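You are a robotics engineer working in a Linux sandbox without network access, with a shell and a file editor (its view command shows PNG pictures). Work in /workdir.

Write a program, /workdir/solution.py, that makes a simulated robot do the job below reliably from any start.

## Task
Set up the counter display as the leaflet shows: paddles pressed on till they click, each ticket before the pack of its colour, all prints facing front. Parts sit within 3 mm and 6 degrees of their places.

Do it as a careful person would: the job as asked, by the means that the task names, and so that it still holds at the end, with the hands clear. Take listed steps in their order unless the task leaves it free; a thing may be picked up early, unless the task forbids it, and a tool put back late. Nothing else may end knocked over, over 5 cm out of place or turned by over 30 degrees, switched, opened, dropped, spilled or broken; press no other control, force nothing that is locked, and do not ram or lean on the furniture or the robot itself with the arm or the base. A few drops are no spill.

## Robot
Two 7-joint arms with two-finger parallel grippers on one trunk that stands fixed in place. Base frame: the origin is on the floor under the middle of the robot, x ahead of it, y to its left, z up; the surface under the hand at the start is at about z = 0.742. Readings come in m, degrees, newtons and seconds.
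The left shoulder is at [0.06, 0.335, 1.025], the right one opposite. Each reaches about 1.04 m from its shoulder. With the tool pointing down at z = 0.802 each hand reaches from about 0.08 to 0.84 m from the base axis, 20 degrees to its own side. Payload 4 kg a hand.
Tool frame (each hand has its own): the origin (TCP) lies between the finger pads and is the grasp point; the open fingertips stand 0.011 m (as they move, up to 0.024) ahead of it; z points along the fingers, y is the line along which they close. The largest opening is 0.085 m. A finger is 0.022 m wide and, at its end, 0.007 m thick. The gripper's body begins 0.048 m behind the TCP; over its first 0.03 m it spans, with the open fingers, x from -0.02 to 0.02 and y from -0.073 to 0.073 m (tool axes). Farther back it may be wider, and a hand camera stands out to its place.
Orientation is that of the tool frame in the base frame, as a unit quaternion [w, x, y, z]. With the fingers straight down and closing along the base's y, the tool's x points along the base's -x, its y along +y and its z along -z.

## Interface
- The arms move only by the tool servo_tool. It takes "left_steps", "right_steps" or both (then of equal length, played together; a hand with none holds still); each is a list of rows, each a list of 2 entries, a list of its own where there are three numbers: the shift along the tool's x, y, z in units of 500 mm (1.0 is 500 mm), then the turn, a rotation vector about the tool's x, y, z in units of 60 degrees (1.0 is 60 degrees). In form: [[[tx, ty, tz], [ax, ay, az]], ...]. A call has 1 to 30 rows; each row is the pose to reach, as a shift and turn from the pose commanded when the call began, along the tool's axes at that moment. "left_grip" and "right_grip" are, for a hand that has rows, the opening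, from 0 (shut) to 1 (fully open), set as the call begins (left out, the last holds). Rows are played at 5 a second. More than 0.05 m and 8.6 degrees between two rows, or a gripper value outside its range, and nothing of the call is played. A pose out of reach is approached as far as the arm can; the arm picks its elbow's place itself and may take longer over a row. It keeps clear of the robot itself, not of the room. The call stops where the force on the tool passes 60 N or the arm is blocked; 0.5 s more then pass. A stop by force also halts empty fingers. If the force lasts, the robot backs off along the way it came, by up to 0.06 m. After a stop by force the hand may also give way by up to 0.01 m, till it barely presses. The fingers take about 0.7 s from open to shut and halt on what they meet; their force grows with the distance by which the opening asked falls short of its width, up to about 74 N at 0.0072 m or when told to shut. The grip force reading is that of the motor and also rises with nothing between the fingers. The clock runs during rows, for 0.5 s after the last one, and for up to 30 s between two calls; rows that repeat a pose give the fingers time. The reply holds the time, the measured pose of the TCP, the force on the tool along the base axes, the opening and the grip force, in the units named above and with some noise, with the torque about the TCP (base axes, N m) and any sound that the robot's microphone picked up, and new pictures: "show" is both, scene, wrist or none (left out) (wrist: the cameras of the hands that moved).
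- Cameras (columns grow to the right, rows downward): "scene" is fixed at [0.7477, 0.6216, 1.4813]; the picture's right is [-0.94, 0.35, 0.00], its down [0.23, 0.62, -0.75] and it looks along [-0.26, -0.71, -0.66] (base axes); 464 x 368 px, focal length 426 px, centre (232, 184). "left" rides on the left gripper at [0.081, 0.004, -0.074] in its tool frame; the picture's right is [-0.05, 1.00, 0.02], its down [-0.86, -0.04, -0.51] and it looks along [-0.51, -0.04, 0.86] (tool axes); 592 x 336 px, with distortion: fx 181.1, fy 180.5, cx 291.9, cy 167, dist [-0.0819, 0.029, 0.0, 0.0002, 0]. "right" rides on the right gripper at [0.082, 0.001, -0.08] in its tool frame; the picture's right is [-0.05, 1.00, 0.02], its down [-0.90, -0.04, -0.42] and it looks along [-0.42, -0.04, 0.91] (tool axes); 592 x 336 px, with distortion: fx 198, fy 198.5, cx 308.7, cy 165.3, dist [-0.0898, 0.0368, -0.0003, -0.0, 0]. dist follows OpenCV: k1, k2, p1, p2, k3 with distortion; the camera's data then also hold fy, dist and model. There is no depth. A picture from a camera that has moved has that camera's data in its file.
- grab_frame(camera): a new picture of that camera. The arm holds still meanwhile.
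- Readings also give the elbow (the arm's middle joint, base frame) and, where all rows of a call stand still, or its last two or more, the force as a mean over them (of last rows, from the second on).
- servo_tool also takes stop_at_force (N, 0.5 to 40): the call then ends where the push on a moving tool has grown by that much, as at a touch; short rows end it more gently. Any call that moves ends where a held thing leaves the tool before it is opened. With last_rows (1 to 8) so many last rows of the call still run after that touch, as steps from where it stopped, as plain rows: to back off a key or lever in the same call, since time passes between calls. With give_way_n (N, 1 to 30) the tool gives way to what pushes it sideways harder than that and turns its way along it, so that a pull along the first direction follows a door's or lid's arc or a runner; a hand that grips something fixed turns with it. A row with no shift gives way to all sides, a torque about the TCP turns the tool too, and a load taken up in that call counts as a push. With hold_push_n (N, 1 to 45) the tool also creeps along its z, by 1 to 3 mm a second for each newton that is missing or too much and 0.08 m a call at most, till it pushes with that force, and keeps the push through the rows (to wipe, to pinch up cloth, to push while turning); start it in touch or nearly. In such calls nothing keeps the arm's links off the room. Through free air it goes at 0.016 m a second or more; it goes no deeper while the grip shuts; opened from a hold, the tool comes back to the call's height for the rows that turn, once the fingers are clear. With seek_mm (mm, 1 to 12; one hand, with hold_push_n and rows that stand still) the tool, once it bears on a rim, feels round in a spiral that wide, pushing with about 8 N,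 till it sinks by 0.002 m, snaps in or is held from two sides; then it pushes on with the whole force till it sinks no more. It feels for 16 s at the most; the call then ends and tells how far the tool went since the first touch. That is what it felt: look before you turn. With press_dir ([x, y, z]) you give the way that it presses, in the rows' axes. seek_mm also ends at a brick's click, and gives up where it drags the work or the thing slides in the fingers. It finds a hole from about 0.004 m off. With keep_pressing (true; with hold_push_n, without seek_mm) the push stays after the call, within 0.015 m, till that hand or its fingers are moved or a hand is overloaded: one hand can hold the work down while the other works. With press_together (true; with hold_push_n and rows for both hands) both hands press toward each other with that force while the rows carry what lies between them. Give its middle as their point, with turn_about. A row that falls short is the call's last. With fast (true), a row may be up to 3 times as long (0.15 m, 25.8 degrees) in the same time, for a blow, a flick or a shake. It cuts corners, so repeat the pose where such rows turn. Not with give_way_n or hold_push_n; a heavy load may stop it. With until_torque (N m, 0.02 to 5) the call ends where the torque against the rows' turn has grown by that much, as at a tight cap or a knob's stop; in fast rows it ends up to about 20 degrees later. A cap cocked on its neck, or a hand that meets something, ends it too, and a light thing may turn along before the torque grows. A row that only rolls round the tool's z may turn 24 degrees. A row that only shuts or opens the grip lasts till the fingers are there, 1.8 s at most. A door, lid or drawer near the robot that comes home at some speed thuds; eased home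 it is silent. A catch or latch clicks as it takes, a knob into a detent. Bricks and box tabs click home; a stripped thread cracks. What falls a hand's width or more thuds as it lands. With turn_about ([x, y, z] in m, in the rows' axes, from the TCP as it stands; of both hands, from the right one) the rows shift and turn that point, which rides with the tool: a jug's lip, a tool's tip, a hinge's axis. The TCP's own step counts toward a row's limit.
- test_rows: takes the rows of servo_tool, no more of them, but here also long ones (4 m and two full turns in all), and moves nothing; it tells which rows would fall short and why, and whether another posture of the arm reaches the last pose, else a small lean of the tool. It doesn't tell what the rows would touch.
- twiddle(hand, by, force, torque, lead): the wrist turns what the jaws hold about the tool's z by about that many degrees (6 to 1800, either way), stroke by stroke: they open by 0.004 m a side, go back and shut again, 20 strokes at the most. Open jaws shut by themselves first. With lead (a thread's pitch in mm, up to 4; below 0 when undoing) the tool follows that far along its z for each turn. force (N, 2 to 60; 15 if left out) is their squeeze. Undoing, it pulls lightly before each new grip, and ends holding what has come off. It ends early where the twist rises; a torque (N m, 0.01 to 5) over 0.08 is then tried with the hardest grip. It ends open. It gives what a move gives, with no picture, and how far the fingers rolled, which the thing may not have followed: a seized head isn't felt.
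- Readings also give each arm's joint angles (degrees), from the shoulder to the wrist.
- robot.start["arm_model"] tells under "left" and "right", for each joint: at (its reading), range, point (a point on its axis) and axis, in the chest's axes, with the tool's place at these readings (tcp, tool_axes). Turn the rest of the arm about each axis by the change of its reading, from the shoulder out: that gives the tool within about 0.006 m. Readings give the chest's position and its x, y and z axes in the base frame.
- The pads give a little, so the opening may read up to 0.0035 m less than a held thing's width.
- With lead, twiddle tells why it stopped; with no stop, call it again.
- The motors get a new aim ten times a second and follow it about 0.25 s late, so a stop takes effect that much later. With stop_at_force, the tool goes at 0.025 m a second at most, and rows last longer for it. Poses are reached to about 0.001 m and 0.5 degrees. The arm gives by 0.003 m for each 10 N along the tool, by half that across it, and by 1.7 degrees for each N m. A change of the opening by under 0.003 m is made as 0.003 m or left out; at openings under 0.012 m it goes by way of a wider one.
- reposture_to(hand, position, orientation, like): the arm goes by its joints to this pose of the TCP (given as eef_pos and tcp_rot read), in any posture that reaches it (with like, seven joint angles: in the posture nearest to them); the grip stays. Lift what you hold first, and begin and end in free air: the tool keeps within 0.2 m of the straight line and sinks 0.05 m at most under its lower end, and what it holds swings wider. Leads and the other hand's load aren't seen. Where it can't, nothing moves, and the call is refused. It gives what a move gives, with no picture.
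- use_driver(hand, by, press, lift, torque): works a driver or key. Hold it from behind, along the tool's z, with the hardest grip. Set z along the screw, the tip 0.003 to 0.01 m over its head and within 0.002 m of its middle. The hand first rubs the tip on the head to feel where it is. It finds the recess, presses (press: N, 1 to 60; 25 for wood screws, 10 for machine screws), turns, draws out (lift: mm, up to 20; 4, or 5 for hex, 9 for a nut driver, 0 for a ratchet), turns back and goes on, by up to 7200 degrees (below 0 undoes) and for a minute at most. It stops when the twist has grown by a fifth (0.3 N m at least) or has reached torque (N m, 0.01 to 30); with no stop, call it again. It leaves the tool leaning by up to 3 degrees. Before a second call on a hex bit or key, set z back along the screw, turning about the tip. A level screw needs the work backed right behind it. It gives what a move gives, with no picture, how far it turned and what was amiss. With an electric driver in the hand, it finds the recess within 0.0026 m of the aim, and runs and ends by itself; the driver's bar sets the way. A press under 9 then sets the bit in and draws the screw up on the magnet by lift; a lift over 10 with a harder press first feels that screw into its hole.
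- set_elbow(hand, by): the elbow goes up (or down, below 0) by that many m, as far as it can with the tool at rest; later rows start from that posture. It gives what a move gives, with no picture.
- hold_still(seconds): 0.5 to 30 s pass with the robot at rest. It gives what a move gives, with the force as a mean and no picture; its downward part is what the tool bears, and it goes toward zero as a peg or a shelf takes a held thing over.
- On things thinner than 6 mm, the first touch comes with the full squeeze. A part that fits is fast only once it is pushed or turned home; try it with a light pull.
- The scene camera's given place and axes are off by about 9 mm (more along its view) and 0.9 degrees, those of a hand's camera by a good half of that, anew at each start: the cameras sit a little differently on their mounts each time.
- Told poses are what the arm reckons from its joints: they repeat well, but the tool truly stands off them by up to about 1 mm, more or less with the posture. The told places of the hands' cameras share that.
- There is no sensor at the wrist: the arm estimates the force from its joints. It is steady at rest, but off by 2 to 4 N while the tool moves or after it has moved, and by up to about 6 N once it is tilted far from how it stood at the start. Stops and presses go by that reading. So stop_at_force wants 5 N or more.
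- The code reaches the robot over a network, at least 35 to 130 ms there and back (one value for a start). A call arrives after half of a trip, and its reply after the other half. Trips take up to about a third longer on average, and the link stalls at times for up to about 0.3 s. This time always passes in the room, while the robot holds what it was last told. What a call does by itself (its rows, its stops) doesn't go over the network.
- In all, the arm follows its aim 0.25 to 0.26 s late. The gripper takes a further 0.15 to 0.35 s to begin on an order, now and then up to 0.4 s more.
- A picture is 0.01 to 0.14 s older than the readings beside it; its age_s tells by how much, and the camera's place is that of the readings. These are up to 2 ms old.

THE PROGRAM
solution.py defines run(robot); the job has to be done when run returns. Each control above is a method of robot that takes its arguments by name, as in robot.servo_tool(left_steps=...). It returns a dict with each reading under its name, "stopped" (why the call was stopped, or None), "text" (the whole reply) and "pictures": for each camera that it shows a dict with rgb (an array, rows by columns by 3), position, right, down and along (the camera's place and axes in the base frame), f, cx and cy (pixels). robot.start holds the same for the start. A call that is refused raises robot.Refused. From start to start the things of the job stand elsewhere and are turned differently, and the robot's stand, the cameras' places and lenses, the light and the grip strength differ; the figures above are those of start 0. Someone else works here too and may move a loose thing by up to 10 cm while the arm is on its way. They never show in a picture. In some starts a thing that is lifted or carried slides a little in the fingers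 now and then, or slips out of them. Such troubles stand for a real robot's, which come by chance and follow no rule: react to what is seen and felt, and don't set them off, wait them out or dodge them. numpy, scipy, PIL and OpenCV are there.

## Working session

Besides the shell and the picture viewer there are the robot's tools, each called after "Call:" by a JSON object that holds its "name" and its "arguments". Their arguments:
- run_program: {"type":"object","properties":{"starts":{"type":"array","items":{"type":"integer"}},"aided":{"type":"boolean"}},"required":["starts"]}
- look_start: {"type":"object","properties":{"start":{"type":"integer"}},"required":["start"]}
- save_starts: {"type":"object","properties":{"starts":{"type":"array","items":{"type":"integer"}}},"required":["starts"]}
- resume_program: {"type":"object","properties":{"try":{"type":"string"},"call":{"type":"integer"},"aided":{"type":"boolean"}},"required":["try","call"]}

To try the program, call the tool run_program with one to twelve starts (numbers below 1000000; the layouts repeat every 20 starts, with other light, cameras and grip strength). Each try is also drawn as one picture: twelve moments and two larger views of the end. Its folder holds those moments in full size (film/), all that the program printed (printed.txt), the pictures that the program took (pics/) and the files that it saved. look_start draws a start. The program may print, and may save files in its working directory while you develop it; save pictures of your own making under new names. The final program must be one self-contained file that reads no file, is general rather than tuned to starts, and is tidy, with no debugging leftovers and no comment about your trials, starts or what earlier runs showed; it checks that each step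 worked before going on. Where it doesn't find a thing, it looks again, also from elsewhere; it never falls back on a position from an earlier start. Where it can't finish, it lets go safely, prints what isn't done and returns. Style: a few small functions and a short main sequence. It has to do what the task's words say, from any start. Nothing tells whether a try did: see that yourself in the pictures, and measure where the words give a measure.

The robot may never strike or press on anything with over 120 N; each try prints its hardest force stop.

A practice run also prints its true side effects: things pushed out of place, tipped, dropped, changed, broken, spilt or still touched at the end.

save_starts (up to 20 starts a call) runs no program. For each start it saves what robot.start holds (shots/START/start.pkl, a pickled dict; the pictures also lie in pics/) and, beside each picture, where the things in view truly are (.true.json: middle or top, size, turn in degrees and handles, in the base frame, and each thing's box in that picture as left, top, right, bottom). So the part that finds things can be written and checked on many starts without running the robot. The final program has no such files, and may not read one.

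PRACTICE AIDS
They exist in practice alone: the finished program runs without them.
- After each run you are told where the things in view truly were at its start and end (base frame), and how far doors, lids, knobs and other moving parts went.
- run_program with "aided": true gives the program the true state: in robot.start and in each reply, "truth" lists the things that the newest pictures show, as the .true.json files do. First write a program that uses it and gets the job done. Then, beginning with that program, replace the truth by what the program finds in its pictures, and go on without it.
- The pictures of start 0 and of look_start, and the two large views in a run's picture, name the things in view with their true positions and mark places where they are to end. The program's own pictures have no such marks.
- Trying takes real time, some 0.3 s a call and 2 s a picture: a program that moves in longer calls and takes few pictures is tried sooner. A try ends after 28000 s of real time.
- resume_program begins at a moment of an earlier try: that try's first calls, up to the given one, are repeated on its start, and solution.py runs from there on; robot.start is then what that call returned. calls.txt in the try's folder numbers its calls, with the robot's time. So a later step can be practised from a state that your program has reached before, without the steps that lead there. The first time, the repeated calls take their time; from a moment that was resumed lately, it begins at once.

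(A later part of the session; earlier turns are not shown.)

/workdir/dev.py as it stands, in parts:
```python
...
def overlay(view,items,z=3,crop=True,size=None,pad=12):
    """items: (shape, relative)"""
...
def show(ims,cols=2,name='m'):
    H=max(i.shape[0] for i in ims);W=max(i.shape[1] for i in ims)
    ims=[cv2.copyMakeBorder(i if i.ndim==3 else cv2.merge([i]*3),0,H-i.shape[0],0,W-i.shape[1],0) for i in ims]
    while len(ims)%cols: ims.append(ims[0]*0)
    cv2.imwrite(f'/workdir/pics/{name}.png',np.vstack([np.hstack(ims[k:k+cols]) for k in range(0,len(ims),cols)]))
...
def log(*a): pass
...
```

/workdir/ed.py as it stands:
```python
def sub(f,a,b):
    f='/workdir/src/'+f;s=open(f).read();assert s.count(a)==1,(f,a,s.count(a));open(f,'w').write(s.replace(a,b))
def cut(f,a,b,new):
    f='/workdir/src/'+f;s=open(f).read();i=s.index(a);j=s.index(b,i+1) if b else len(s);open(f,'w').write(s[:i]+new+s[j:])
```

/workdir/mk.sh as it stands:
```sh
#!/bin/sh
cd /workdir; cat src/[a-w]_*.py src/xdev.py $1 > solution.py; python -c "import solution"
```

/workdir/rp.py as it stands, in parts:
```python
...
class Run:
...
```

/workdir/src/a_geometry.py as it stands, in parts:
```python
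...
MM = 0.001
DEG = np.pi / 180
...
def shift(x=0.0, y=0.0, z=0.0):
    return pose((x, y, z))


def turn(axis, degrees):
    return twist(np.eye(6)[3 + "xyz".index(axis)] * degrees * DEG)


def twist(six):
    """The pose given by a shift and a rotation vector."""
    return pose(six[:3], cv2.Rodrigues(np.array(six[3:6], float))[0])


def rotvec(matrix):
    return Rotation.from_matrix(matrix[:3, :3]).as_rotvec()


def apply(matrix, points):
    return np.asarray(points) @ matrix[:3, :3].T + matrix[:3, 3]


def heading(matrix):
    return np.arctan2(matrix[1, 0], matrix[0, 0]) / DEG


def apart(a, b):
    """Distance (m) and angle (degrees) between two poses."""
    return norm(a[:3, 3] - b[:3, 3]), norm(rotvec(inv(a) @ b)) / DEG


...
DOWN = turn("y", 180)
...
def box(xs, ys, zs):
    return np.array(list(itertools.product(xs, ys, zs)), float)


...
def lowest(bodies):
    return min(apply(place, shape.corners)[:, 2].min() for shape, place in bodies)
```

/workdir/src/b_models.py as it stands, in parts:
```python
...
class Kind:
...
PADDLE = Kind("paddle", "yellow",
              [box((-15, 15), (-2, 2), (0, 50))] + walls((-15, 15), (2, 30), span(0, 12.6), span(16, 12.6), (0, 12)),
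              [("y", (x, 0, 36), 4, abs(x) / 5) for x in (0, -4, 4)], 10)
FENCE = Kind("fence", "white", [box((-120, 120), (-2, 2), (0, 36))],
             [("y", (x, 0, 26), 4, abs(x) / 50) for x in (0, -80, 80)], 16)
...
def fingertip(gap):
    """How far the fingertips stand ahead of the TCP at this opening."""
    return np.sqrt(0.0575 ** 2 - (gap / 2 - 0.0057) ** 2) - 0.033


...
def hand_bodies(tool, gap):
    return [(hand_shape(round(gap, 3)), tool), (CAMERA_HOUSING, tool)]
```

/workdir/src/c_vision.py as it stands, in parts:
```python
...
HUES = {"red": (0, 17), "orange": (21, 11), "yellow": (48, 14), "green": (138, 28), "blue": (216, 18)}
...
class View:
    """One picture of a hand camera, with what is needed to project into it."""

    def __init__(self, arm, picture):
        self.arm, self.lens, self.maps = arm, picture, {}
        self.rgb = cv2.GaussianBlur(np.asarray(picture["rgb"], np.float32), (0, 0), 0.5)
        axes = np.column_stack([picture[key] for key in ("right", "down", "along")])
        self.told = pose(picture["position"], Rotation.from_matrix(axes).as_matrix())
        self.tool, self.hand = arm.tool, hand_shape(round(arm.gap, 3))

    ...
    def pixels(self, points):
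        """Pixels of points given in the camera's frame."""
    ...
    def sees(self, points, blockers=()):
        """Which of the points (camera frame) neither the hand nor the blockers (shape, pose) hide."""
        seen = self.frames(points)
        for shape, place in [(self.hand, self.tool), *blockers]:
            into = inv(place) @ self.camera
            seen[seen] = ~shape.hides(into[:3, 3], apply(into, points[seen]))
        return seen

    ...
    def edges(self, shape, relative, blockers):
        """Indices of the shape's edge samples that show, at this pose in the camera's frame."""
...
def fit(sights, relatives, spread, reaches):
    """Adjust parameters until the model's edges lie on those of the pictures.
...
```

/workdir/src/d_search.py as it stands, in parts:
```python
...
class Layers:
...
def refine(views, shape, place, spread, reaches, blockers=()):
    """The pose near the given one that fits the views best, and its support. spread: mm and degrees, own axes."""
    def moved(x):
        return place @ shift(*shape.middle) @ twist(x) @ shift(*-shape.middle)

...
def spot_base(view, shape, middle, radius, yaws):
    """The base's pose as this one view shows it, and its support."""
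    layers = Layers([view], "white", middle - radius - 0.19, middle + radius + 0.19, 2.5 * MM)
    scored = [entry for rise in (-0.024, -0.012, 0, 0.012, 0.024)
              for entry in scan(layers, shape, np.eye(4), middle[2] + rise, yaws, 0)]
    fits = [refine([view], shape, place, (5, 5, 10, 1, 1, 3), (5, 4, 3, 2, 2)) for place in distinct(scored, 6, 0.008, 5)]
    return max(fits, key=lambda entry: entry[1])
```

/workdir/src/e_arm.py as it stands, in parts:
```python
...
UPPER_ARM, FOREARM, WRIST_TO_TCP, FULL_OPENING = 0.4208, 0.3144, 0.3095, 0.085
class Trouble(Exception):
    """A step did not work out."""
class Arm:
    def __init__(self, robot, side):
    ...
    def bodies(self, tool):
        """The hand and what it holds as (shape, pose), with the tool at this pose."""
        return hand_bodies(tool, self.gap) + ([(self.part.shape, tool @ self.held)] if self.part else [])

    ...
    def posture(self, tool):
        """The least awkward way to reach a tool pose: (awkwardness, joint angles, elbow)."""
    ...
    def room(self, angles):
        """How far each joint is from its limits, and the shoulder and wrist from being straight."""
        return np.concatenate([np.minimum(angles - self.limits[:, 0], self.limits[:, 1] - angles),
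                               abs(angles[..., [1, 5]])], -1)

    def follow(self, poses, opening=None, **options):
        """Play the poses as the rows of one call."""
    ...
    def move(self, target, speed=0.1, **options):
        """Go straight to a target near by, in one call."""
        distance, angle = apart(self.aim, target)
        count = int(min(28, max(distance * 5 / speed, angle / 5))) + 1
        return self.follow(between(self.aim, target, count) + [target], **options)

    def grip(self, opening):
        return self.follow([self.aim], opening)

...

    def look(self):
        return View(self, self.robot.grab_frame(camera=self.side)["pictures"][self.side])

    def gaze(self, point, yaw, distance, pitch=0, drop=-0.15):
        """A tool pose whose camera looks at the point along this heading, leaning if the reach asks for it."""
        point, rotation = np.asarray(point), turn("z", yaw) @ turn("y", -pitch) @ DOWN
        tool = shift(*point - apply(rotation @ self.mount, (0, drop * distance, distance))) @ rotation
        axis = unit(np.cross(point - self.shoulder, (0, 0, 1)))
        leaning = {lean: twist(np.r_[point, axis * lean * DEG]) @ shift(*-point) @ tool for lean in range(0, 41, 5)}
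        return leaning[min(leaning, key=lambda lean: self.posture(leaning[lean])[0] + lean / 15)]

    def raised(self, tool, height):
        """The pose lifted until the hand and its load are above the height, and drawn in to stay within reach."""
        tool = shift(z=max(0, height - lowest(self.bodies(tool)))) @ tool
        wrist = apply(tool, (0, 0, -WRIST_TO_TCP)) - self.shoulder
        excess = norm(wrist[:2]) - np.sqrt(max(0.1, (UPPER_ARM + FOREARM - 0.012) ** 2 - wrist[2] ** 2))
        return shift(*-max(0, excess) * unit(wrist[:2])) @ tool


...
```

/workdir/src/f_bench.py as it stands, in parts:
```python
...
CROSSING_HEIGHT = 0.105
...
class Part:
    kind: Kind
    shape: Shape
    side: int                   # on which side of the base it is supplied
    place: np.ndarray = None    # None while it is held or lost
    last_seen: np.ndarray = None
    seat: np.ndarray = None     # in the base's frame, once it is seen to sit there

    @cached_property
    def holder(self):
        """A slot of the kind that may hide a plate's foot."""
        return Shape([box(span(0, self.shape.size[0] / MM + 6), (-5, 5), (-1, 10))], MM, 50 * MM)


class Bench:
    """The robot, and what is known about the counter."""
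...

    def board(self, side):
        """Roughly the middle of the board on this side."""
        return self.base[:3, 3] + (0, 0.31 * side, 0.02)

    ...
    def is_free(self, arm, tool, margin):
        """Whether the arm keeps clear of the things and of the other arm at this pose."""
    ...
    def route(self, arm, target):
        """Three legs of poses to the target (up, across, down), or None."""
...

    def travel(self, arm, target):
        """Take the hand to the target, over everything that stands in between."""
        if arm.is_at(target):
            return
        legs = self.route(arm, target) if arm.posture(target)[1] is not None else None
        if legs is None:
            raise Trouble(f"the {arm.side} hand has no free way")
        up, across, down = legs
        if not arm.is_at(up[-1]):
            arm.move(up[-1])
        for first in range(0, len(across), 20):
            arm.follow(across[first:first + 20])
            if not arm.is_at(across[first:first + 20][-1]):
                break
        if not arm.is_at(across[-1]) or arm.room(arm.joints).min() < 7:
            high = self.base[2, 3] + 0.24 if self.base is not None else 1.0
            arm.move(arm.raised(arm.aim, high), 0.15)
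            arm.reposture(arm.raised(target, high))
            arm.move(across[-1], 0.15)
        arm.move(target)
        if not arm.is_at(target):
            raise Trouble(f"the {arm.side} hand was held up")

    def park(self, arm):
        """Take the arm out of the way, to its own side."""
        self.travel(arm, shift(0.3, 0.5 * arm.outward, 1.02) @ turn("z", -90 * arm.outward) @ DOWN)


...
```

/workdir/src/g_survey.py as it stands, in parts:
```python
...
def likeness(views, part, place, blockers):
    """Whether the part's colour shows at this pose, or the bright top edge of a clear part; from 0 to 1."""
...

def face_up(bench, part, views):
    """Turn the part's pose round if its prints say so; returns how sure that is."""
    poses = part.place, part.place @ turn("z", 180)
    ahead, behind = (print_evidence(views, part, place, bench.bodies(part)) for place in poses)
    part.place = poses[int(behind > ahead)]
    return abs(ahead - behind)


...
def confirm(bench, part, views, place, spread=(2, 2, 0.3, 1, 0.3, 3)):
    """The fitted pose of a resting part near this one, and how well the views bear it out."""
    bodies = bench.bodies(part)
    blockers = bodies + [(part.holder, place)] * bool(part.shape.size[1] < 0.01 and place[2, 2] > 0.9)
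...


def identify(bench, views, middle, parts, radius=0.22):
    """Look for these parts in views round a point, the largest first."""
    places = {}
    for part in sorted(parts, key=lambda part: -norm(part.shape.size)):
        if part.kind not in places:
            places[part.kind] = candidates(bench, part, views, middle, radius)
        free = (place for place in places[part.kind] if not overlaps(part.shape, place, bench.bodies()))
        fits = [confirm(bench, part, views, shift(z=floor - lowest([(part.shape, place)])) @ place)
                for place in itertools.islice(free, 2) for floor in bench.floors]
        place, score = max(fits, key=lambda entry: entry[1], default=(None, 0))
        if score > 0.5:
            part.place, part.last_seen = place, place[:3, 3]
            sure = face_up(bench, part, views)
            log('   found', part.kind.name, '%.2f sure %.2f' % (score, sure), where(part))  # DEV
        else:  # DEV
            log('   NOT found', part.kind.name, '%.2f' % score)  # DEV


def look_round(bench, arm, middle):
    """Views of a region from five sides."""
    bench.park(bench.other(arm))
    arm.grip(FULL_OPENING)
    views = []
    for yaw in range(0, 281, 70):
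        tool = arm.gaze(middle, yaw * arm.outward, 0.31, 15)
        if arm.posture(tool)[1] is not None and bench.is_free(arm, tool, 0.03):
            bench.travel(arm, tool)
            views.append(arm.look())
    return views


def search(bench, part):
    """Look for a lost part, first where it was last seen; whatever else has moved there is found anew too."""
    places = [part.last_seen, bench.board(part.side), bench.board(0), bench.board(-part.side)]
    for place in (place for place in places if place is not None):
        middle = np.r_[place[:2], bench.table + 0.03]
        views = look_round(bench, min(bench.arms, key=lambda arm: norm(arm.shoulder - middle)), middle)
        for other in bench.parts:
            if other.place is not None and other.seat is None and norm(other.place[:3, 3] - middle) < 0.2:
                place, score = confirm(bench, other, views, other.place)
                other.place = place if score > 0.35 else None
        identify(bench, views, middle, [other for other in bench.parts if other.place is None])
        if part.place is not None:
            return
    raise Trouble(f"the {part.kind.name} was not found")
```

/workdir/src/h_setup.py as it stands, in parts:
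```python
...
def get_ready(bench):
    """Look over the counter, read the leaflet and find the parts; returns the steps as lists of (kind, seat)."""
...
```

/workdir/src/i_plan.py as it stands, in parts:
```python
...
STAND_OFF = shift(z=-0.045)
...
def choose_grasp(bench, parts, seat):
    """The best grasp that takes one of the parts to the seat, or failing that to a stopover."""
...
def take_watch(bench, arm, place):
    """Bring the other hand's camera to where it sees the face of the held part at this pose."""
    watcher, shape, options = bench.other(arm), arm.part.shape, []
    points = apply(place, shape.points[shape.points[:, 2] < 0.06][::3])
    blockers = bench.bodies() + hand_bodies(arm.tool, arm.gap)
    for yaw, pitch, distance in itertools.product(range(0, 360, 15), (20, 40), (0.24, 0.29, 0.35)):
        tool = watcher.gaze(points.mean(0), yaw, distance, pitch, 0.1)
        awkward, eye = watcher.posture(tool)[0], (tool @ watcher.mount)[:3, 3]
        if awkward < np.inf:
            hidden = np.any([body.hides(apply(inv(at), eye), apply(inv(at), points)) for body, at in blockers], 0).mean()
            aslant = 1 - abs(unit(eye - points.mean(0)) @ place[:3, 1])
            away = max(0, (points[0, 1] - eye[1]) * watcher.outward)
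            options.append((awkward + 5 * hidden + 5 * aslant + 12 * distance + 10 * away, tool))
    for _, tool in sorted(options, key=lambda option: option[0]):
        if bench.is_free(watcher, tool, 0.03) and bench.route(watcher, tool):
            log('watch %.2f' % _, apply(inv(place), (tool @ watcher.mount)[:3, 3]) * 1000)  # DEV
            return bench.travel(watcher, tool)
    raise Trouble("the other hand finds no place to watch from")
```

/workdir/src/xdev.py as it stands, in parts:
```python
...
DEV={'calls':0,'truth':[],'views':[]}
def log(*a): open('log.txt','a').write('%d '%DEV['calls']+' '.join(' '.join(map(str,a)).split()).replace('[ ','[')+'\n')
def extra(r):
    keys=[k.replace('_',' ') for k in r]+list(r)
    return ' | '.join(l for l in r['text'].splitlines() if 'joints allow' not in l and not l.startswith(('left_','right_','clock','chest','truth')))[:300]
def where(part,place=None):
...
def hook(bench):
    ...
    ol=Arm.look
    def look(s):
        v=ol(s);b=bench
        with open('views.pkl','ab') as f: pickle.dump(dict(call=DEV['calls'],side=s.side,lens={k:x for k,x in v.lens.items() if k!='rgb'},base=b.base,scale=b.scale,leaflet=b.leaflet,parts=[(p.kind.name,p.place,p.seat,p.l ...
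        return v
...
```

```bash
cd /workdir && cp -r src src_v2 && python - <<'E'
from ed import *
sub('b_models.py','''FENCE = Kind("fence", "white", [box((-120, 120), (-2, 2), (0, 36))],''','''FENCE = Kind("fence", "white", [np.r_[box((-120, 120), (-2, 2), (0, 32.5)), box((-116.5, 116.5), (-2, 2), [36])]],''')
sub('c_vision.py','''    def __init__(self, arm, picture):
        self.arm, self.lens, self.maps = arm, picture, {}''','''    def __init__(self, arm, picture, other_hand=()):
        self.arm, self.lens, self.other_hand, self.maps = arm, picture, other_hand, {}''')
sub('c_vision.py','''neither the hand nor the blockers''','''neither the hands nor the blockers''')
sub('c_vision.py','''[(self.hand, self.tool), *blockers]''','''[(self.hand, self.tool), *self.other_hand, *blockers]''')
sub('e_arm.py','''    def look(self):
        return View(self, self.robot.grab_frame(camera=self.side)["pictures"][self.side])''','''    def look(self, other_hand=()):
        return View(self, self.robot.grab_frame(camera=self.side)["pictures"][self.side], other_hand)''')
sub('f_bench.py','arm.room(arm.joints).min() < 7','arm.room(arm.joints)[:7].min() < 7')
sub('g_survey.py','''        fits = [confirm(bench, part, views, shift(z=floor - lowest([(part.shape, place)])) @ place)
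                for place in itertools.islice(free, 2) for floor in bench.floors]
        place, score = max(fits, key=lambda entry: entry[1], default=(None, 0))
        if score > 0.5:''','''        fits = [(*confirm(bench, part, views, shift(z=floor - lowest([(part.shape, place)])) @ place), odds)
                for place in itertools.islice(free, 2) for floor, odds in zip(bench.floors, (1, 0.85))]
        place, score, _ = max(fits, key=lambda entry: entry[1] * entry[2], default=(None, 0, 0))
        if score > 0.55:''')
sub('g_survey.py','''            sure = face_up(bench, part, views)
            log('   found', part.kind.name, '%.2f sure %.2f' % (score, sure), where(part))  # DEV''','''            face_up(bench, part, views)
            log('   found', part.kind.name, '%.2f sure %s' % (score, part.front_known), where(part))  # DEV''')
sub('g_survey.py','''    """Turn the part's pose round if its prints say so; returns how sure that is."""''','''    """Turn the part's pose round if its prints say so."""''')
sub('g_survey.py','''    return abs(ahead - behind)
''','''    part.front_known = not part.kind.prints or abs(ahead - behind) > 0.4
    if part.kind.prints: log('   prints %.2f %.2f' % (ahead, behind))  # DEV
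''')
sub('g_survey.py','''def search(bench, part):''','''def inspect(bench, part):
    """Look at a part's faces from low down until it is clear which is its front."""
    middle = apply(part.place, part.shape.middle)
    arm, views = bench.nearest_arm(middle), []
    bench.park(bench.other(arm))
    arm.grip(FULL_OPENING)
    for yaw in heading(part.place) + np.array([90, -90, 55, -55, 125, -125]):
        tool = arm.raised(arm.gaze(middle, yaw, 0.24, 15, 0.1), bench.base[2, 3] + CROSSING_HEIGHT)
        if not part.front_known and bench.can_reach(arm, tool):
            bench.travel(arm, tool)
            views.append(arm.look())
            face_up(bench, part, views)


def search(bench, part):''')
sub('g_survey.py','''min(bench.arms, key=lambda arm: norm(arm.shoulder - middle))''','''bench.nearest_arm(middle)''')
sub('g_survey.py','''arm.posture(tool)[1] is not None and bench.is_free(arm, tool, 0.03):''','''bench.can_reach(arm, tool):''')
sub('i_plan.py','''bench.is_free(watcher, tool, 0.03) and bench.route(watcher, tool):''','''bench.can_reach(watcher, tool):''')
sub('f_bench.py','''    def board(self, side):''','''    def nearest_arm(self, point):
        return min(self.arms, key=lambda arm: norm(arm.shoulder - point))

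    def move_base(self, place):
        self.base = place
        for part in self.parts:
            if part.seat is not None:
                part.place = place @ part.seat

    def board(self, side):''')
sub('f_bench.py','''    def travel(self, arm, target):''','''    def can_reach(self, arm, tool):
        return arm.posture(tool)[1] is not None and self.is_free(arm, tool, 0.03) and bool(self.route(arm, tool))

    def travel(self, arm, target):''')
sub('f_bench.py','''    last_seen: np.ndarray = None
''','''    last_seen: np.ndarray = None
    front_known: bool = False
''')
sub('xdev.py','''    def look(s):
        v=ol(s);b=bench''','''    def look(s,*k):
        v=ol(s,*k);b=bench''')
sub('xdev.py','''    keys=[k.replace('_',' ') for k in r]+list(r)
''','''    new=set(r)-DEV.setdefault('keys',set());DEV['keys']|=new
    if new: log('KEYS',{k:str(r[k])[:80] for k in new if not k.startswith(('left','right','chest','truth','pict','text'))})
''')
open('src/j_handle.py','w').write('''

# ---------------------------------------------------------------- watching the work

def misfit(shape, a, b):
    """How far apart the shape's corners are at two poses."""
    return norm(apply(a, shape.corners) - apply(b, shape.corners), axis=1).max()


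def follow_base(bench, views, blockers):
    """Take note if the views show that the base has been moved."""
    place, support = refine(views, bench.base_shape, bench.base, (3, 3, 0.01, 0.01, 0.01, 1), (5, 4, 3, 2), blockers)
    log('   base %.2f %.1f' % (support, misfit(bench.base_shape, place, bench.base) * 1000))  # DEV
    if support < 0.5:
        found, _ = spot_base(views[-1], bench.base_shape, bench.base[:3, 3], 0.12, heading(place) + np.arange(-40, 41, 4))
        found = shift(*found[:2, 3], place[2, 3]) @ turn("z", heading(found))
        found, better = refine(views, bench.base_shape, found, (3, 3, 0.01, 0.01, 0.01, 1), (5, 4, 3, 2), blockers)
        place = found if better > max(0.5, support + 0.1) else bench.base
    if misfit(bench.base_shape, place, bench.base) > 0.0025:
        log('BASE MOVED', (inv(bench.base) @ place)[:3, 3] * 1000, heading(inv(bench.base) @ place))  # DEV
        bench.move_base(place)


def register(bench, view, blockers):
    """Shift a view by the small error that the base shows it to have."""
    middle = shift(*view.tool[:3, 3])

    def offset(x):
        return middle @ twist(x) @ inv(middle)

    x, support = fit([(view, bench.base_shape, blockers)], lambda x: [inv(offset(x) @ view.camera) @ bench.base],
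                     [0.001] * 3 + [0.002] * 3, (4, 3, 2, 1.5))
    log('   register', view.arm.side[0], '%.2f' % support, x[:3] * 1000, x[3:] / DEG)  # DEV
    view.told, view.tool = offset(x) @ view.told, offset(x) @ view.tool


def look_with_both(bench, arm, part, place):
    """Views from this hand and the other, made to agree on the base; the part is thought to be at the place."""
    other = bench.other(arm)
    views = [arm.look(hand_bodies(other.tool, other.gap)), other.look(hand_bodies(arm.tool, arm.gap))]
    blockers = bench.bodies(part)[1:] + [(part.shape, place)]
    follow_base(bench, views, blockers)
    for view in views:
        register(bench, view, blockers)
    return views


def locate_held(bench, arm):
    """Where both cameras see the held part, which may have slid or turned between the pads."""
    part, blockers = arm.part, bench.bodies()
    check_hold(arm)
    views = look_with_both(bench, arm, part, arm.tool @ arm.held)
    across = abs(arm.held[1, :3]) > 0.7
    sliding = np.r_[np.where(across, 0.01, 4), np.where(across, 6, 0.01)]
    slips = np.vstack([np.zeros(3)] + [np.diag((0.005, 0.005, 7)) * size for size in (-1, 1, -2, 2)])
    fits = [refine(views, part.shape, views[0].tool @ shift(x, 0, z) @ turn("y", angle) @ arm.held,
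                   sliding, (5, 4, 3, 2, 1.5), blockers) for x, z, angle in slips]
    place, _ = max(fits, key=lambda entry: entry[1] - 3 * misfit(part.shape, entry[0], views[0].tool @ arm.held))
    slid = inv(views[0].tool) @ place @ inv(arm.held)  # DEV
    arm.held = inv(views[0].tool) @ place
    place, support = refine(views, part.shape, place, [0.6] * 6, (2, 1.5), blockers)
    log('held %.2f %.2f like %.2f' % (_, support, likeness(views, part, place, blockers)), 'slid', slid[[0, 2], 3] * 1000, '%.1f' % (rotvec(slid)[1] / DEG), 'free', (inv(views[0].tool @ arm.held) @ place)[:3, 3] * 1000, rotvec(inv(views[0].tool @ arm.held) @ place) / DEG, where(part, place))  # DEV
    check_hold(arm, part.kind.colour not in HUES or likeness(views, part, place, blockers) > 0.3)
    return place


def check_hold(arm, is_seen=True):
    if arm.gap < 0.001 or not is_seen:
        part, arm.part = arm.part, None
        part.last_seen = arm.tool[:3, 3]
        raise Trouble(f"the {part.kind.name} is not in the hand")


# ---------------------------------------------------------------- handling the parts

def pick(bench, grasp):
    arm, part = grasp.arm, grasp.part
    bench.park(bench.other(arm))
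    bench.travel(arm, arm.raised(arm.aim, bench.base[2, 3] + CROSSING_HEIGHT))
    arm.grip(grasp.opening)
    bench.travel(arm, part.place @ grasp.hold @ STAND_OFF)
    place, score = confirm(bench, part, [arm.look()], part.place, (1.5, 1.5, 0.3, 0.5, 0.2, 1.5))
    log('pregrasp %.2f' % score, (inv(part.place) @ place)[:3, 3] * 1000, rotvec(inv(part.place) @ place) / DEG, where(part, place))  # DEV
    has_moved, part.place = score < 0.25 or misfit(part.shape, place, part.place) > 0.006, None
    if has_moved:
        raise Trouble(f"the {part.kind.name} is not where it was")
    arm.move(place @ grasp.hold @ shift(z=-0.03))
    if arm.move(place @ grasp.hold, 0.025, stop_at_force=8)["stopped"]:
        arm.move(arm.aim @ STAND_OFF)
        raise Trouble(f"the fingers met something beside the {part.kind.name}")
    arm.grip(grasp.width - part.kind.squeeze)
    arm.part, arm.held = part, inv(grasp.hold)
    arm.move(shift(z=0.03) @ arm.aim, 0.05)
    check_hold(arm)


def align(bench, arm, goal):
    """Correct the hand's pose until both cameras see the held part at the goal (in the base's frame)."""
    for _ in range(4):
        place = locate_held(bench, arm)
        arm.move(bench.base @ goal @ inv(place) @ arm.tool, 0.05)
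        log('off %.1f' % (misfit(arm.part.shape, place, bench.base @ goal) * 1000))  # DEV
        if misfit(arm.part.shape, place, bench.base @ goal) < 0.0025:
            return


def let_go(arm):
    arm.grip(arm.gap + 0.009)
    arm.part.last_seen, arm.part = arm.tool[:3, 3], None
    arm.move(arm.aim @ STAND_OFF, 0.06)


def put(bench, grasp, is_seat):
    """Lower the held part to its goal, and let go once it is seen to be there."""
    arm, part = grasp.arm, grasp.part
    height = part.kind.guide * bench.scale + 0.004
    above = shift(z=height) @ grasp.goal
    bench.travel(arm, shift(z=0.022) @ bench.base @ above @ inv(arm.held))
    check_hold(arm)
    take_watch(bench, arm, bench.base @ above)
    for nudge in (0, 0), (0, 0), (MM, 0), (-MM, 0), (0, MM), (0, -MM):
        align(bench, arm, above @ shift(*nudge))
        start = arm.aim
        arm.move(shift(z=-height - 0.001) @ start, 0.012, stop_at_force=7)
        is_push_fit = part.kind is PADDLE and is_seat
        if is_push_fit:
            arm.follow([arm.aim] * 3, hold_push_n=10, seek_mm=2, press_dir=(-arm.aim[2, :3]).tolist())
        place = locate_held(bench, arm)
        error = apply(inv(bench.base @ grasp.goal) @ place, part.shape.corners) - part.shape.corners
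        log('DOWN', error.mean(0) * 1000, abs(error).max(0) * 1000)  # DEV
        if (abs(error) < (0.003, 0.003, 0.0075 if is_push_fit else 0.003)).all():
            let_go(arm)
            return place
        arm.move(shift(z=0.008) @ start, 0.04)
    raise Trouble(f"the {part.kind.name} does not go into its place")


def press_home(bench, arm, seat):
    """Press a paddle's foot down on its stud with the shut fingertips; returns whether it clicked."""
    foot = bench.base @ seat @ shift(0, 19 * bench.scale, 12 * bench.scale)
    tool = min((foot @ turn("z", yaw) @ DOWN @ shift(z=-fingertip(0)) for yaw in (0, 180)),
               key=lambda tool: arm.posture(tool)[0] + apart(tool, arm.tool)[1] / 90)
    arm.grip(0)
    bench.travel(arm, shift(z=0.012) @ tool)
    arm.move(tool, 0.012, stop_at_force=7)
    reply = arm.follow([arm.aim] * 15, hold_push_n=44)
    arm.move(shift(z=0.06) @ tool, 0.06)
    return "click" in reply["text"]


def check(bench, grasp):
    """Look where the part has ended up."""
    part = grasp.part
    views = look_with_both(bench, grasp.arm, part, bench.base @ grasp.goal)
    goal, blockers = bench.base @ grasp.goal, bench.bodies(part)
    part.place, support = refine(views, part.shape, goal, [2] * 6, (4, 3, 2, 1.5), blockers)
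    like = likeness(views, part, part.place, blockers)
    face_up(bench, part, views)
    log('VERIFY %.2f %.2f' % (support, like), (inv(goal) @ part.place)[:3, 3] * 1000, rotvec(inv(goal) @ part.place) / DEG, where(part, goal))  # DEV
    if support < 0.4:
        part.place = None


def fill(bench, kind, seat):
    for _ in range(4):
        parts = [part for part in bench.parts if part.kind is kind and part.seat is None]
        try:
            if all(part.place is None for part in parts):
                search(bench, parts[0])
            if not parts[0].front_known and kind.prints:
                inspect(bench, parts[0])
            grasp = choose_grasp(bench, [part for part in parts if part.place is not None], seat)
            log('==== PLAN', kind.name, grasp.arm.side, '%.1f' % grasp.cost, grasp.hold[:3, 3] * 1000, grasp.hold[:3, 2], 'open %.0f' % (grasp.opening * 1000), 'goal', grasp.goal[:3, 3] * 1000, heading(grasp.goal))  # DEV
            part, is_seat = grasp.part, apart(grasp.goal, seat)[0] < MM
            pick(bench, grasp)
            put(bench, grasp, is_seat)
            if kind is PADDLE and is_seat:
                press_home(bench, grasp.arm, seat)
            check(bench, grasp)
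            if part.place is not None and norm(apply(part.place, part.shape.middle) - apply(bench.base @ seat, part.shape.middle)) < 0.003:
                part.seat = seat
                return True
        except Trouble as trouble:
            log('TROUBLE', trouble)  # DEV
            print(trouble)
            if any(arm.part for arm in bench.arms):
                return False
    return False


def run(robot):
    bench = Bench(robot)
    hook(bench)  # DEV
    for step in get_ready(bench):
        for kind, seat in step:
            if not fill(bench, kind, seat):
                return print("not done:", kind.name)
    for arm in bench.arms:
        bench.park(arm)
''')
E
./mk.sh
cat > t5.py <<'E'
from rp import *
import dev
def wh(truth):
    def where(part,place=None):
        c=apply(place,part.shape.middle);T=[t for t in truth if part.kind.name.split()[-1] in t['name'] and 'board' not in t['name'] and 'centre' in t]
        if not T: return ''
        t=min(T,key=lambda t:norm(c-t['centre']));return 'TRUE-this %s tilt %s'%(((t['centre']-c)*1000).round(1),t['tilt'])
    return where
def held(R,c,b=None):
    b=b or R.bench(c);arm=[a for a in b.arms if a.part][0];it=iter((c,c+1));V=[]
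    def look(s,oh=()):
        v=R.view(next(it),b);v.other_hand=oh;V.append(v);return v
    Arm.look=look;dev.log=print;dev.where=wh(R.rec[c+1]['truth']);t=time.time();p=locate_held(b,arm);print('  cpu %.1f'%(time.time()-t))
    return [overlay(v,[(arm.part.shape,inv(v.camera)@p)],size=(480,360)) for v in V]
if __name__=='__main__':
    ims=[]
    for a in sys.argv[1:]:
        if '_' in a: R=Run(a)
        else: ims+=held(R,int(a))
    show(ims,2 if len(ims)<6 else 4)
E
OMP_NUM_THREADS=1 python t5.py 009_start0 110 009_start9 108
```

```text
   base 0.78 0.4
   register r 0.80 [-0.37  0.09 -0.23] [-0.04 -0.16 -0.  ]
   register l 0.76 [-0.5  -0.56  0.13] [ 0.06 -0.04  0.  ]
held 0.84 0.86 like 0.54 slid [-0.49 -0.34] -0.0 free [-0.02 -0.27  0.02] [-0.45  0.01 -0.19] TRUE-this [-0.2 -0.   0.2] tilt 0
  cpu 0.7
   base 0.64 0.7
   register l 0.72 [ 0.46 -0.29 -0.11] [-0.08 -0.03  0.05]
   register r 0.73 [0.09 0.24 0.26] [-0.07  0.03 -0.  ]
held 0.69 0.75 like 0.58 slid [0.12 2.45] 1.8 free [-0.56  0.43  0.48] [-0.06  0.66  0.22] TRUE-this [ 0.1 -0.5  0. ] tilt 4
  cpu 0.7
```

View /workdir/pics/m.png

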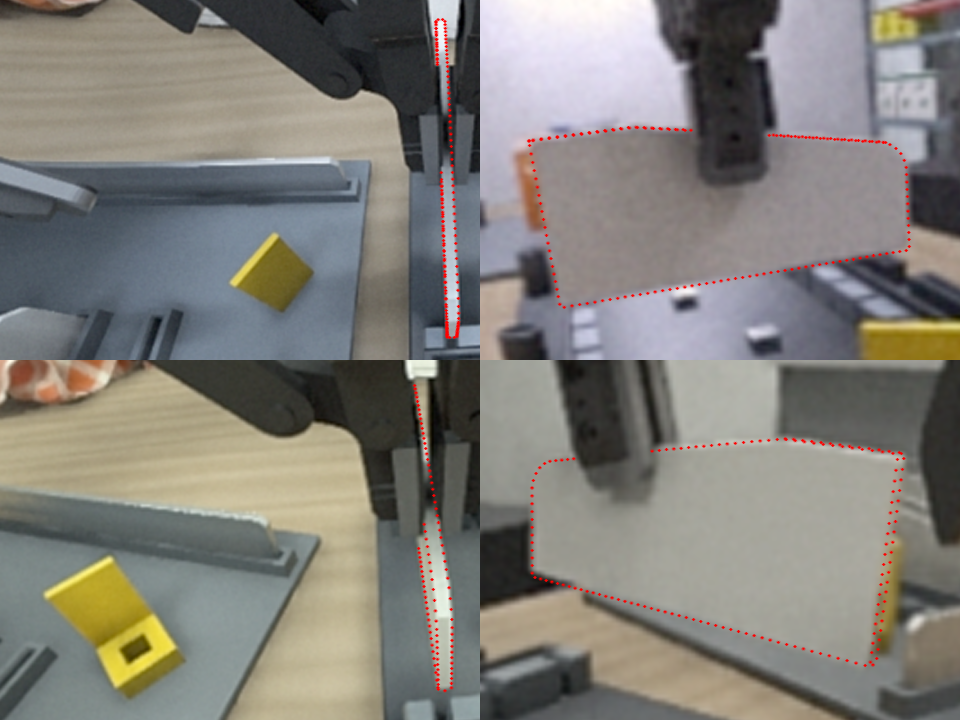

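```bash
cd /workdir && cat > t6.py <<'E'
from t5 import *
R=Run('009_start9');b=R.bench(108);arm=b.arms[0];h0=arm.held.copy()
it=iter((108,109))
def look(s,oh=()):
    v=R.view(next(it),b);v.other_hand=oh;return v
Arm.look=look;V=look_with_both(b,arm,arm.part,arm.tool@h0);w=wh(R.rec[109]['truth']);sh=arm.part.shape
for x,z,a in [(0,0,0),(0,0,4),(0,0,-4),(0,0,7),(0,.003,3),(.002,0,3),(-.002,0,3)]:
    p,s=refine(V,sh,V[0].tool@shift(x,0,z)@turn('y',a)@h0,(4,.01,4,.01,6,.01),(5,4,3,2,1.5),b.bodies());d=inv(V[0].tool)@p@inv(h0)
    p2,s2=refine(V,sh,p,[1.]*6,(3,2,1.5),b.bodies())
    print(x,z,a,'%.2f'%s,d[:3,3]*1000,rotvec(d)/DEG,w(arm.part,p),'tilt',np.arccos(p[2,2])/DEG,'| %.2f'%s2,(inv(p)@p2)[:3,3]*1000,rotvec(inv(p)@p2)/DEG,w(arm.part,p2))
print(h0.round(3))
v=V[0];im=cv2.resize(np.asarray(v.lens['rgb'])[:,220:380,::-1],None,fx=3,fy=3,interpolation=cv2.INTER_CUBIC);im0=im.copy()
rel=inv(v.camera)@p
for q in (v.pixels(apply(rel,sh.points[v.edges(sh,rel,[])]))-(220,0))*3+1: cv2.circle(im,tuple(q.round().astype(int).tolist()),1,(0,0,255),-1)
show([im0[::-1,::-1],im[::-1,::-1]],2)
E
OMP_NUM_THREADS=1 python t6.py
```

```text
0 0 0 0.68 [-1.08  0.    1.01] [0.   3.19 0.  ] TRUE-this [-0.1  0.  -0.6] tilt 4 tilt 3.279695038795655 | 0.80 [-0.58  0.48  0.07] [-0.17  0.26  0.22] TRUE-this [ 0.2 -0.6 -0.7] tilt 4
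0 0 4 0.68 [-1.06  0.    1.01] [0.   3.19 0.  ] TRUE-this [-0.1  0.  -0.6] tilt 4 tilt 3.2775637961021697 | 0.81 [-0.57  0.48  0.08] [-0.16  0.26  0.21] TRUE-this [ 0.2 -0.6 -0.7] tilt 4
0 0 -4 0.66 [-0.29  0.    2.94] [0.   1.53 0.  ] TRUE-this [-0.7  0.1  0.7] tilt 4 tilt 1.618732893579581 | 0.77 [-1.63  0.49  1.09] [-0.12  1.5   0.26] TRUE-this [ 0.1 -0.6 -0.4] tilt 4
0 0 7 0.68 [-1.03  0.    0.98] [0.   3.21 0.  ] TRUE-this [-0.1  0.  -0.6] tilt 4 tilt 3.298651844905386 | 0.80 [-0.52  0.48  0.07] [-0.17  0.24  0.21] TRUE-this [ 0.2 -0.6 -0.7] tilt 4
0 0.003 3 0.67 [-1.01  0.    1.14] [0.   3.08 0.  ] TRUE-this [-0.2  0.  -0.5] tilt 4 tilt 3.1678582539562674 | 0.81 [-0.65  0.48  0.16] [-0.16  0.36  0.22] TRUE-this [ 0.2 -0.6 -0.7] tilt 4
0.002 0 3 0.67 [-1.02  0.    0.99] [0.  3.2 0. ] TRUE-this [-0.1  0.  -0.6] tilt 4 tilt 3.2868730216484434 | 0.80 [-0.52  0.48  0.07] [-0.17  0.25  0.21] TRUE-this [ 0.2 -0.6 -0.7] tilt 4
-0.002 0 3 0.69 [-1.05  0.    0.99] [0.  3.2 0. ] TRUE-this [-0.1  0.  -0.6] tilt 4 tilt 3.290276360583831 | 0.80 [-0.53  0.48  0.07] [-0.17  0.26  0.22] TRUE-this [ 0.2 -0.6 -0.7] tilt 4
[[-0.97 -0.   -0.26 -0.01]
 [ 0.    1.    0.    0.  ]
 [ 0.26 -0.   -0.97  0.06]
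 [ 0.    0.    0.    1.  ]]
```

View /workdir/pics/m.png

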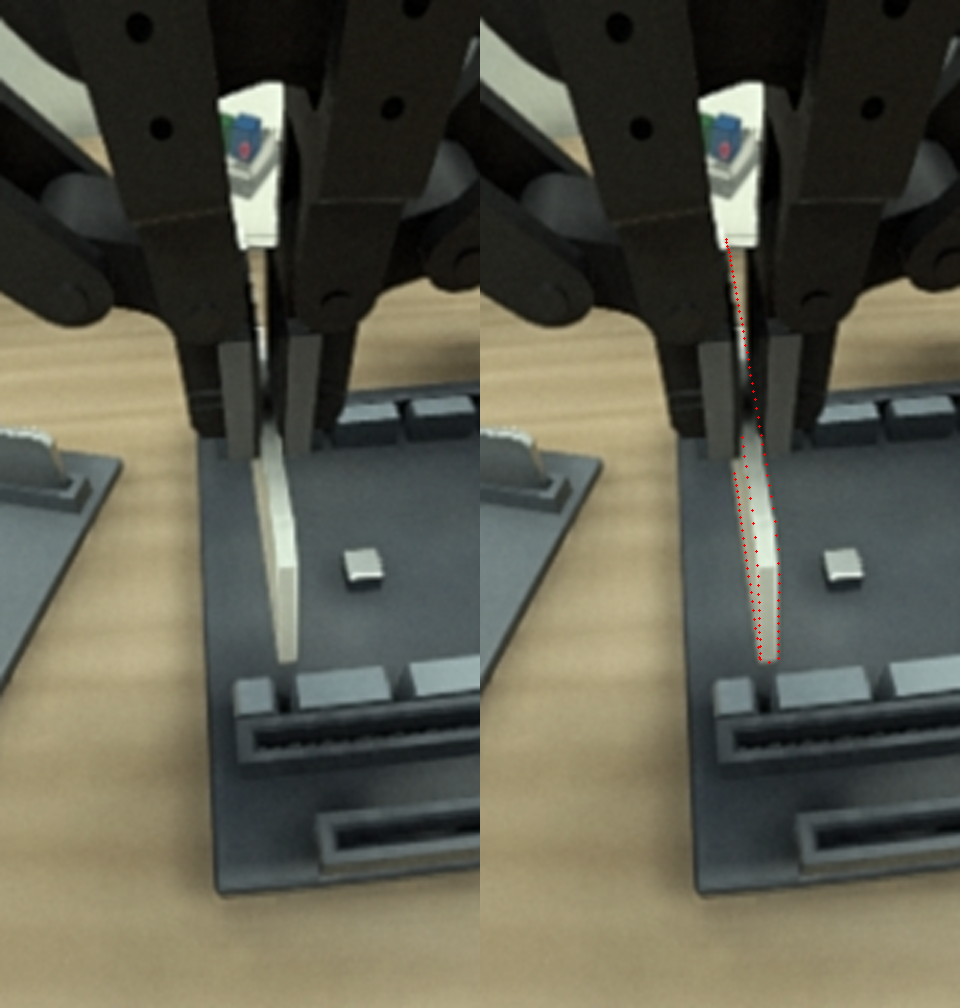

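```bash
cd /workdir && python - <<'E'
from ed import *
sub('j_handle.py','''    place, _ = max(fits, key=lambda entry: entry[1] - 3 * misfit(part.shape, entry[0], views[0].tool @ arm.held))''','''    place, _ = max(fits, key=lambda entry: entry[1] + 0.02 * (entry is fits[0]))''')
sub('j_handle.py','''[0.6] * 6, (2, 1.5), blockers)''','''[0.6] * 6, (3, 2, 1.5), blockers)''')
E
./mk.sh; cat > lg.sh <<'E'
#!/bin/sh
# lg.sh RUN from to [grep]
awk -v a=$2 -v b=$3 '$1>=a && $1<=b' /workdir/runs/$1/log.txt | grep -E "${4:-.}" | sed -E 's/ \[(-?[0-9]+ ){6}-?[0-9]+\]//; s/the force on the tool changed by as much as was asked.*//' | cut -c1-${W:-190}
E
chmod +x lg.sh
```

```text
(no output)
```

Call:
{"name": "run_program", "arguments": {"starts": [0,9,2,5], "aided": true}}

```text
start 0: the program ran to its end; ended at 396 s after 309 calls; force stops 0; side effects: display divider2 is still touched; picture: runs/010_start0/film.png
truly, at the start (base frame, m): divider middle [0.589, 0.237, 0.776], turned 65.0 degrees; divider middle [0.59, 0.207, 0.776], turned 68.0 degrees; divider middle [0.575, 0.17, 0.776], turned 68.0 degrees; divider middle [0.56, 0.132, 0.776], turned 68.0 degrees; cell pack middle [0.514, -0.48, 0.789], turned 143.0 degrees; orange ticket middle [0.364, -0.496, 0.771], turned 75.0 degrees; tea light pack middle [0.504, -0.375, 0.787], turned 48.0 degrees; green ticket middle [0.456, -0.351, 0.771], turned 85.0 degrees; night bulb pack middle [0.45, -0.546, 0.79], turned -176.0 degrees; blue ticket middle [0.407, -0.398, 0.771], turned 64.0 degrees; front fence middle [0.7, 0.098, 0.767], turned 68.0 degrees; header sign middle [0.594, -0.497, 0.827], turned -113.0 degrees; paddle middle [0.503, 0.09, 0.773], turned -92.0 degrees; paddle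 middle [0.547, 0.082, 0.773], turned -12.0 degrees; paddle middle [0.617, 0.046, 0.773], turned -53.0 degrees; divider board middle [0.612, 0.133, 0.751], turned -112.0 degrees
truly, at the end (base frame, m): divider middle [0.589, 0.237, 0.776], turned 65.0 degrees; divider middle [0.546, -0.195, 0.807], turned -110.0 degrees; divider middle [0.578, -0.107, 0.78], turned -110.0 degrees; divider middle [0.599, -0.051, 0.78], turned -110.0 degrees; cell pack middle [0.514, -0.48, 0.789], turned 143.0 degrees; tea light pack middle [0.504, -0.375, 0.787], turned 48.0 degrees; green ticket middle [0.456, -0.351, 0.771], turned 85.0 degrees; night bulb pack middle [0.45, -0.546, 0.79], turned -176.0 degrees; blue ticket middle [0.407, -0.398, 0.771], turned 64.0 degrees; front fence middle [0.7, 0.098, 0.767], turned 68.0 degrees; header sign middle [0.594, -0.497, 0.827], turned -113.0 degrees; paddle middle [0.502, 0.09, 0.773], turned -92.0 degrees; paddle middle [0.547, 0.082, 0.773], turned -12.0 degrees; paddle middle [0.617, 0.046, 0.773], turned -53.0 degrees; display base middle [0.559, -0.149, 0.761], turned -110.0 degrees; goods board middle [0.501, -0.458, 0.759], turned -113.0 degrees
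the divider does not go into its place
not done: divider

start 9: the program ran to its end; ended at 828 s after 562 calls; force stops 0; side effects: display fence is still touched; picture: runs/010_start9/film.png
truly, at the start (base frame, m): divider middle [0.527, 0.346, 0.778], turned 63.0 degrees; divider middle [0.507, 0.289, 0.778], turned 62.0 degrees; divider middle [0.492, 0.277, 0.778], turned 63.0 degrees; divider middle [0.468, 0.264, 0.778], turned 56.0 degrees; cell pack middle [0.396, -0.358, 0.79], turned -180.0 degrees; orange ticket middle [0.337, -0.48, 0.772], turned 107.0 degrees; tea light pack middle [0.377, -0.273, 0.788], turned 18.0 degrees; green ticket middle [0.356, -0.391, 0.772], turned 106.0 degrees; night bulb pack middle [0.449, -0.442, 0.791], turned 65.0 degrees; blue ticket middle [0.305, -0.34, 0.772], turned 109.0 degrees; front fence middle [0.607, 0.197, 0.769], turned 63.0 degrees; header sign middle [0.519, -0.349, 0.827], turned -77.0 degrees; paddle middle [0.396, 0.199, 0.775], turned 156.0 degrees; paddle middle [0.459, 0.203, 0.775], turned -135.0 degrees; paddle middle [0.516, 0.162, 0.775], turned 121.0 degrees; divider board middle [0.525, 0.238, 0.753], turned -117.0 degrees
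truly, at the end (base frame, m): divider middle [0.509, 0.035, 0.782], turned -98.0 degrees; divider middle [0.488, -0.111, 0.782], turned -98.0 degrees; divider middle [0.479, -0.17, 0.782], turned -98.0 degrees; divider middle [0.5, -0.024, 0.782], turned -98.0 degrees; cell pack middle [0.396, -0.358, 0.79], turned -180.0 degrees; orange ticket middle [0.337, -0.48, 0.772], turned 107.0 degrees; tea light pack middle [0.377, -0.273, 0.788], turned 18.0 degrees; green ticket middle [0.356, -0.391, 0.772], turned 106.0 degrees; night bulb pack middle [0.449, -0.442, 0.791], turned 65.0 degrees; blue ticket middle [0.305, -0.34, 0.772], turned 109.0 degrees; front fence middle [0.427, -0.06, 0.798], turned -99.0 degrees; header sign middle [0.519, -0.349, 0.827], turned -77.0 degrees; paddle middle [0.499, -0.068, 0.779], turned -99.0 degrees; paddle middle [0.496, -0.142, 0.779], turned -99.0 degrees; paddle middle [0.492, 0.008, 0.779], turned -99.0 degrees; display base middle [0.49, -0.067, 0.763], turned -98.0 degrees
the paddle is not in the hand
the fence does not go into its place
not done: fence

start 2: the program ran to its end; ended at 1062 s after 665 calls; force stops 0; side effects: display cells ticket is still touched; picture: runs/010_start2/film.png
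truly, at the start (base frame, m): divider middle [0.605, 0.341, 0.769], turned 75.0 degrees; divider middle [0.616, 0.31, 0.769], turned 76.0 degrees; divider middle [0.606, 0.271, 0.769], turned 76.0 degrees; divider middle [0.596, 0.232, 0.769], turned 76.0 degrees; cell pack middle [0.55, -0.388, 0.781], turned -113.0 degrees; orange ticket middle [0.529, -0.275, 0.763], turned -123.0 degrees; tea light pack middle [0.61, -0.286, 0.779], turned -53.0 degrees; green ticket middle [0.478, -0.402, 0.763], turned -124.0 degrees; night bulb pack middle [0.515, -0.454, 0.783], turned -90.0 degrees; blue ticket middle [0.467, -0.355, 0.763], turned 78.0 degrees; front fence middle [0.741, 0.216, 0.759], turned 76.0 degrees; header sign middle [0.679, -0.435, 0.82], turned -127.0 degrees; paddle middle [0.55, 0.16, 0.756], turned -109.0 degrees; paddle middle [0.598, 0.172, 0.756], turned -56.0 degrees; paddle middle [0.659, 0.173, 0.766], turned 73.0 degrees; divider board middle [0.648, 0.24, 0.742], turned -104.0 degrees
truly, at the end (base frame, m): divider middle [0.592, -0.165, 0.772], turned -109.0 degrees; divider middle [0.611, -0.106, 0.772], turned -109.0 degrees; divider middle [0.66, 0.041, 0.772], turned -109.0 degrees; divider middle [0.641, -0.018, 0.772], turned -109.0 degrees; cell pack middle [0.613, 0.024, 0.785], turned -109.0 degrees; orange ticket middle [0.561, 0.041, 0.791], turned -108.0 degrees; tea light pack middle [0.597, -0.052, 0.783], turned -109.0 degrees; green ticket middle [0.478, -0.402, 0.763], turned -124.0 degrees; night bulb pack middle [0.576, -0.127, 0.786], turned -109.0 degrees; blue ticket middle [0.468, -0.355, 0.763], turned 78.0 degrees; front fence middle [0.561, -0.041, 0.763], turned 71.0 degrees; header sign middle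 [0.679, -0.436, 0.82], turned -127.0 degrees; paddle middle [0.637, 0.016, 0.77], turned -109.0 degrees; display base middle [0.622, -0.061, 0.753], turned -109.0 degrees; divider board middle [0.648, 0.239, 0.742], turned -104.0 degrees; display leaflet middle [0.955, -0.107, 0.866], turned -100.0 degrees
the orange ticket does not go into its place
not done: orange ticket

start 5: the program ran to its end; ended at 955 s after 596 calls; force stops 0; side effects: display lights broken; picture: runs/010_start5/film.png
truly, at the start (base frame, m): divider middle [0.5, 0.331, 0.766], turned 88.0 degrees; divider middle [0.499, 0.291, 0.766], turned 88.0 degrees; divider middle [0.499, 0.261, 0.766], turned 88.0 degrees; divider middle [0.504, 0.19, 0.766], turned 79.0 degrees; cell pack middle [0.436, -0.402, 0.778], turned 70.0 degrees; orange ticket middle [0.326, -0.471, 0.76], turned 94.0 degrees; tea light pack middle [0.463, -0.316, 0.776], turned -75.0 degrees; green ticket middle [0.359, -0.296, 0.76], turned 81.0 degrees; night bulb pack middle [0.411, -0.482, 0.779], turned 87.0 degrees; blue ticket middle [0.351, -0.356, 0.76], turned 83.0 degrees; front fence middle [0.639, 0.226, 0.756], turned 88.0 degrees; header sign middle [0.553, -0.41, 0.816], turned -101.0 degrees; paddle middle [0.456, 0.162, 0.763], turned -82.0 degrees; paddle middle [0.524, 0.134, 0.763], turned -92.0 degrees; paddle middle [0.581, 0.144, 0.763], turned 41.0 degrees; divider board middle [0.544, 0.229, 0.74], turned -92.0 degrees
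truly, at the end (base frame, m): divider middle [0.56, -0.053, 0.769], turned -152.0 degrees; divider middle [0.426, -0.125, 0.769], turned -152.0 degrees; divider middle [0.48, -0.097, 0.769], turned -152.0 degrees; divider middle [0.614, -0.025, 0.769], turned -152.0 degrees; cell pack middle [0.568, -0.004, 0.782], turned -151.0 degrees; orange ticket middle [0.326, -0.471, 0.76], turned 94.0 degrees; tea light pack middle [0.467, -0.315, 0.776], turned -75.0 degrees; green ticket middle [0.359, -0.296, 0.76], turned 81.0 degrees; night bulb pack middle [0.411, -0.482, 0.779], turned 87.0 degrees; blue ticket middle [0.351, -0.356, 0.76], turned 83.0 degrees; front fence middle [0.488, -0.017, 0.76], turned -152.0 degrees; header sign middle [0.553, -0.41, 0.816], turned -101.0 degrees; paddle middle [0.523, -0.08, 0.767], turned -153.0 degrees; paddle middle [0.459, -0.122, 0.767], turned -151.0 degrees; paddle middle [0.58, -0.027, 0.767], turned -152.0 degrees; display base middle [0.518, -0.071, 0.75], turned -152.0 degrees
the paddle is not where it was
the green pack is not in the hand
the green pack is not in the hand
the green pack is not in the hand
the green pack is not in the hand
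not done: green pack
```

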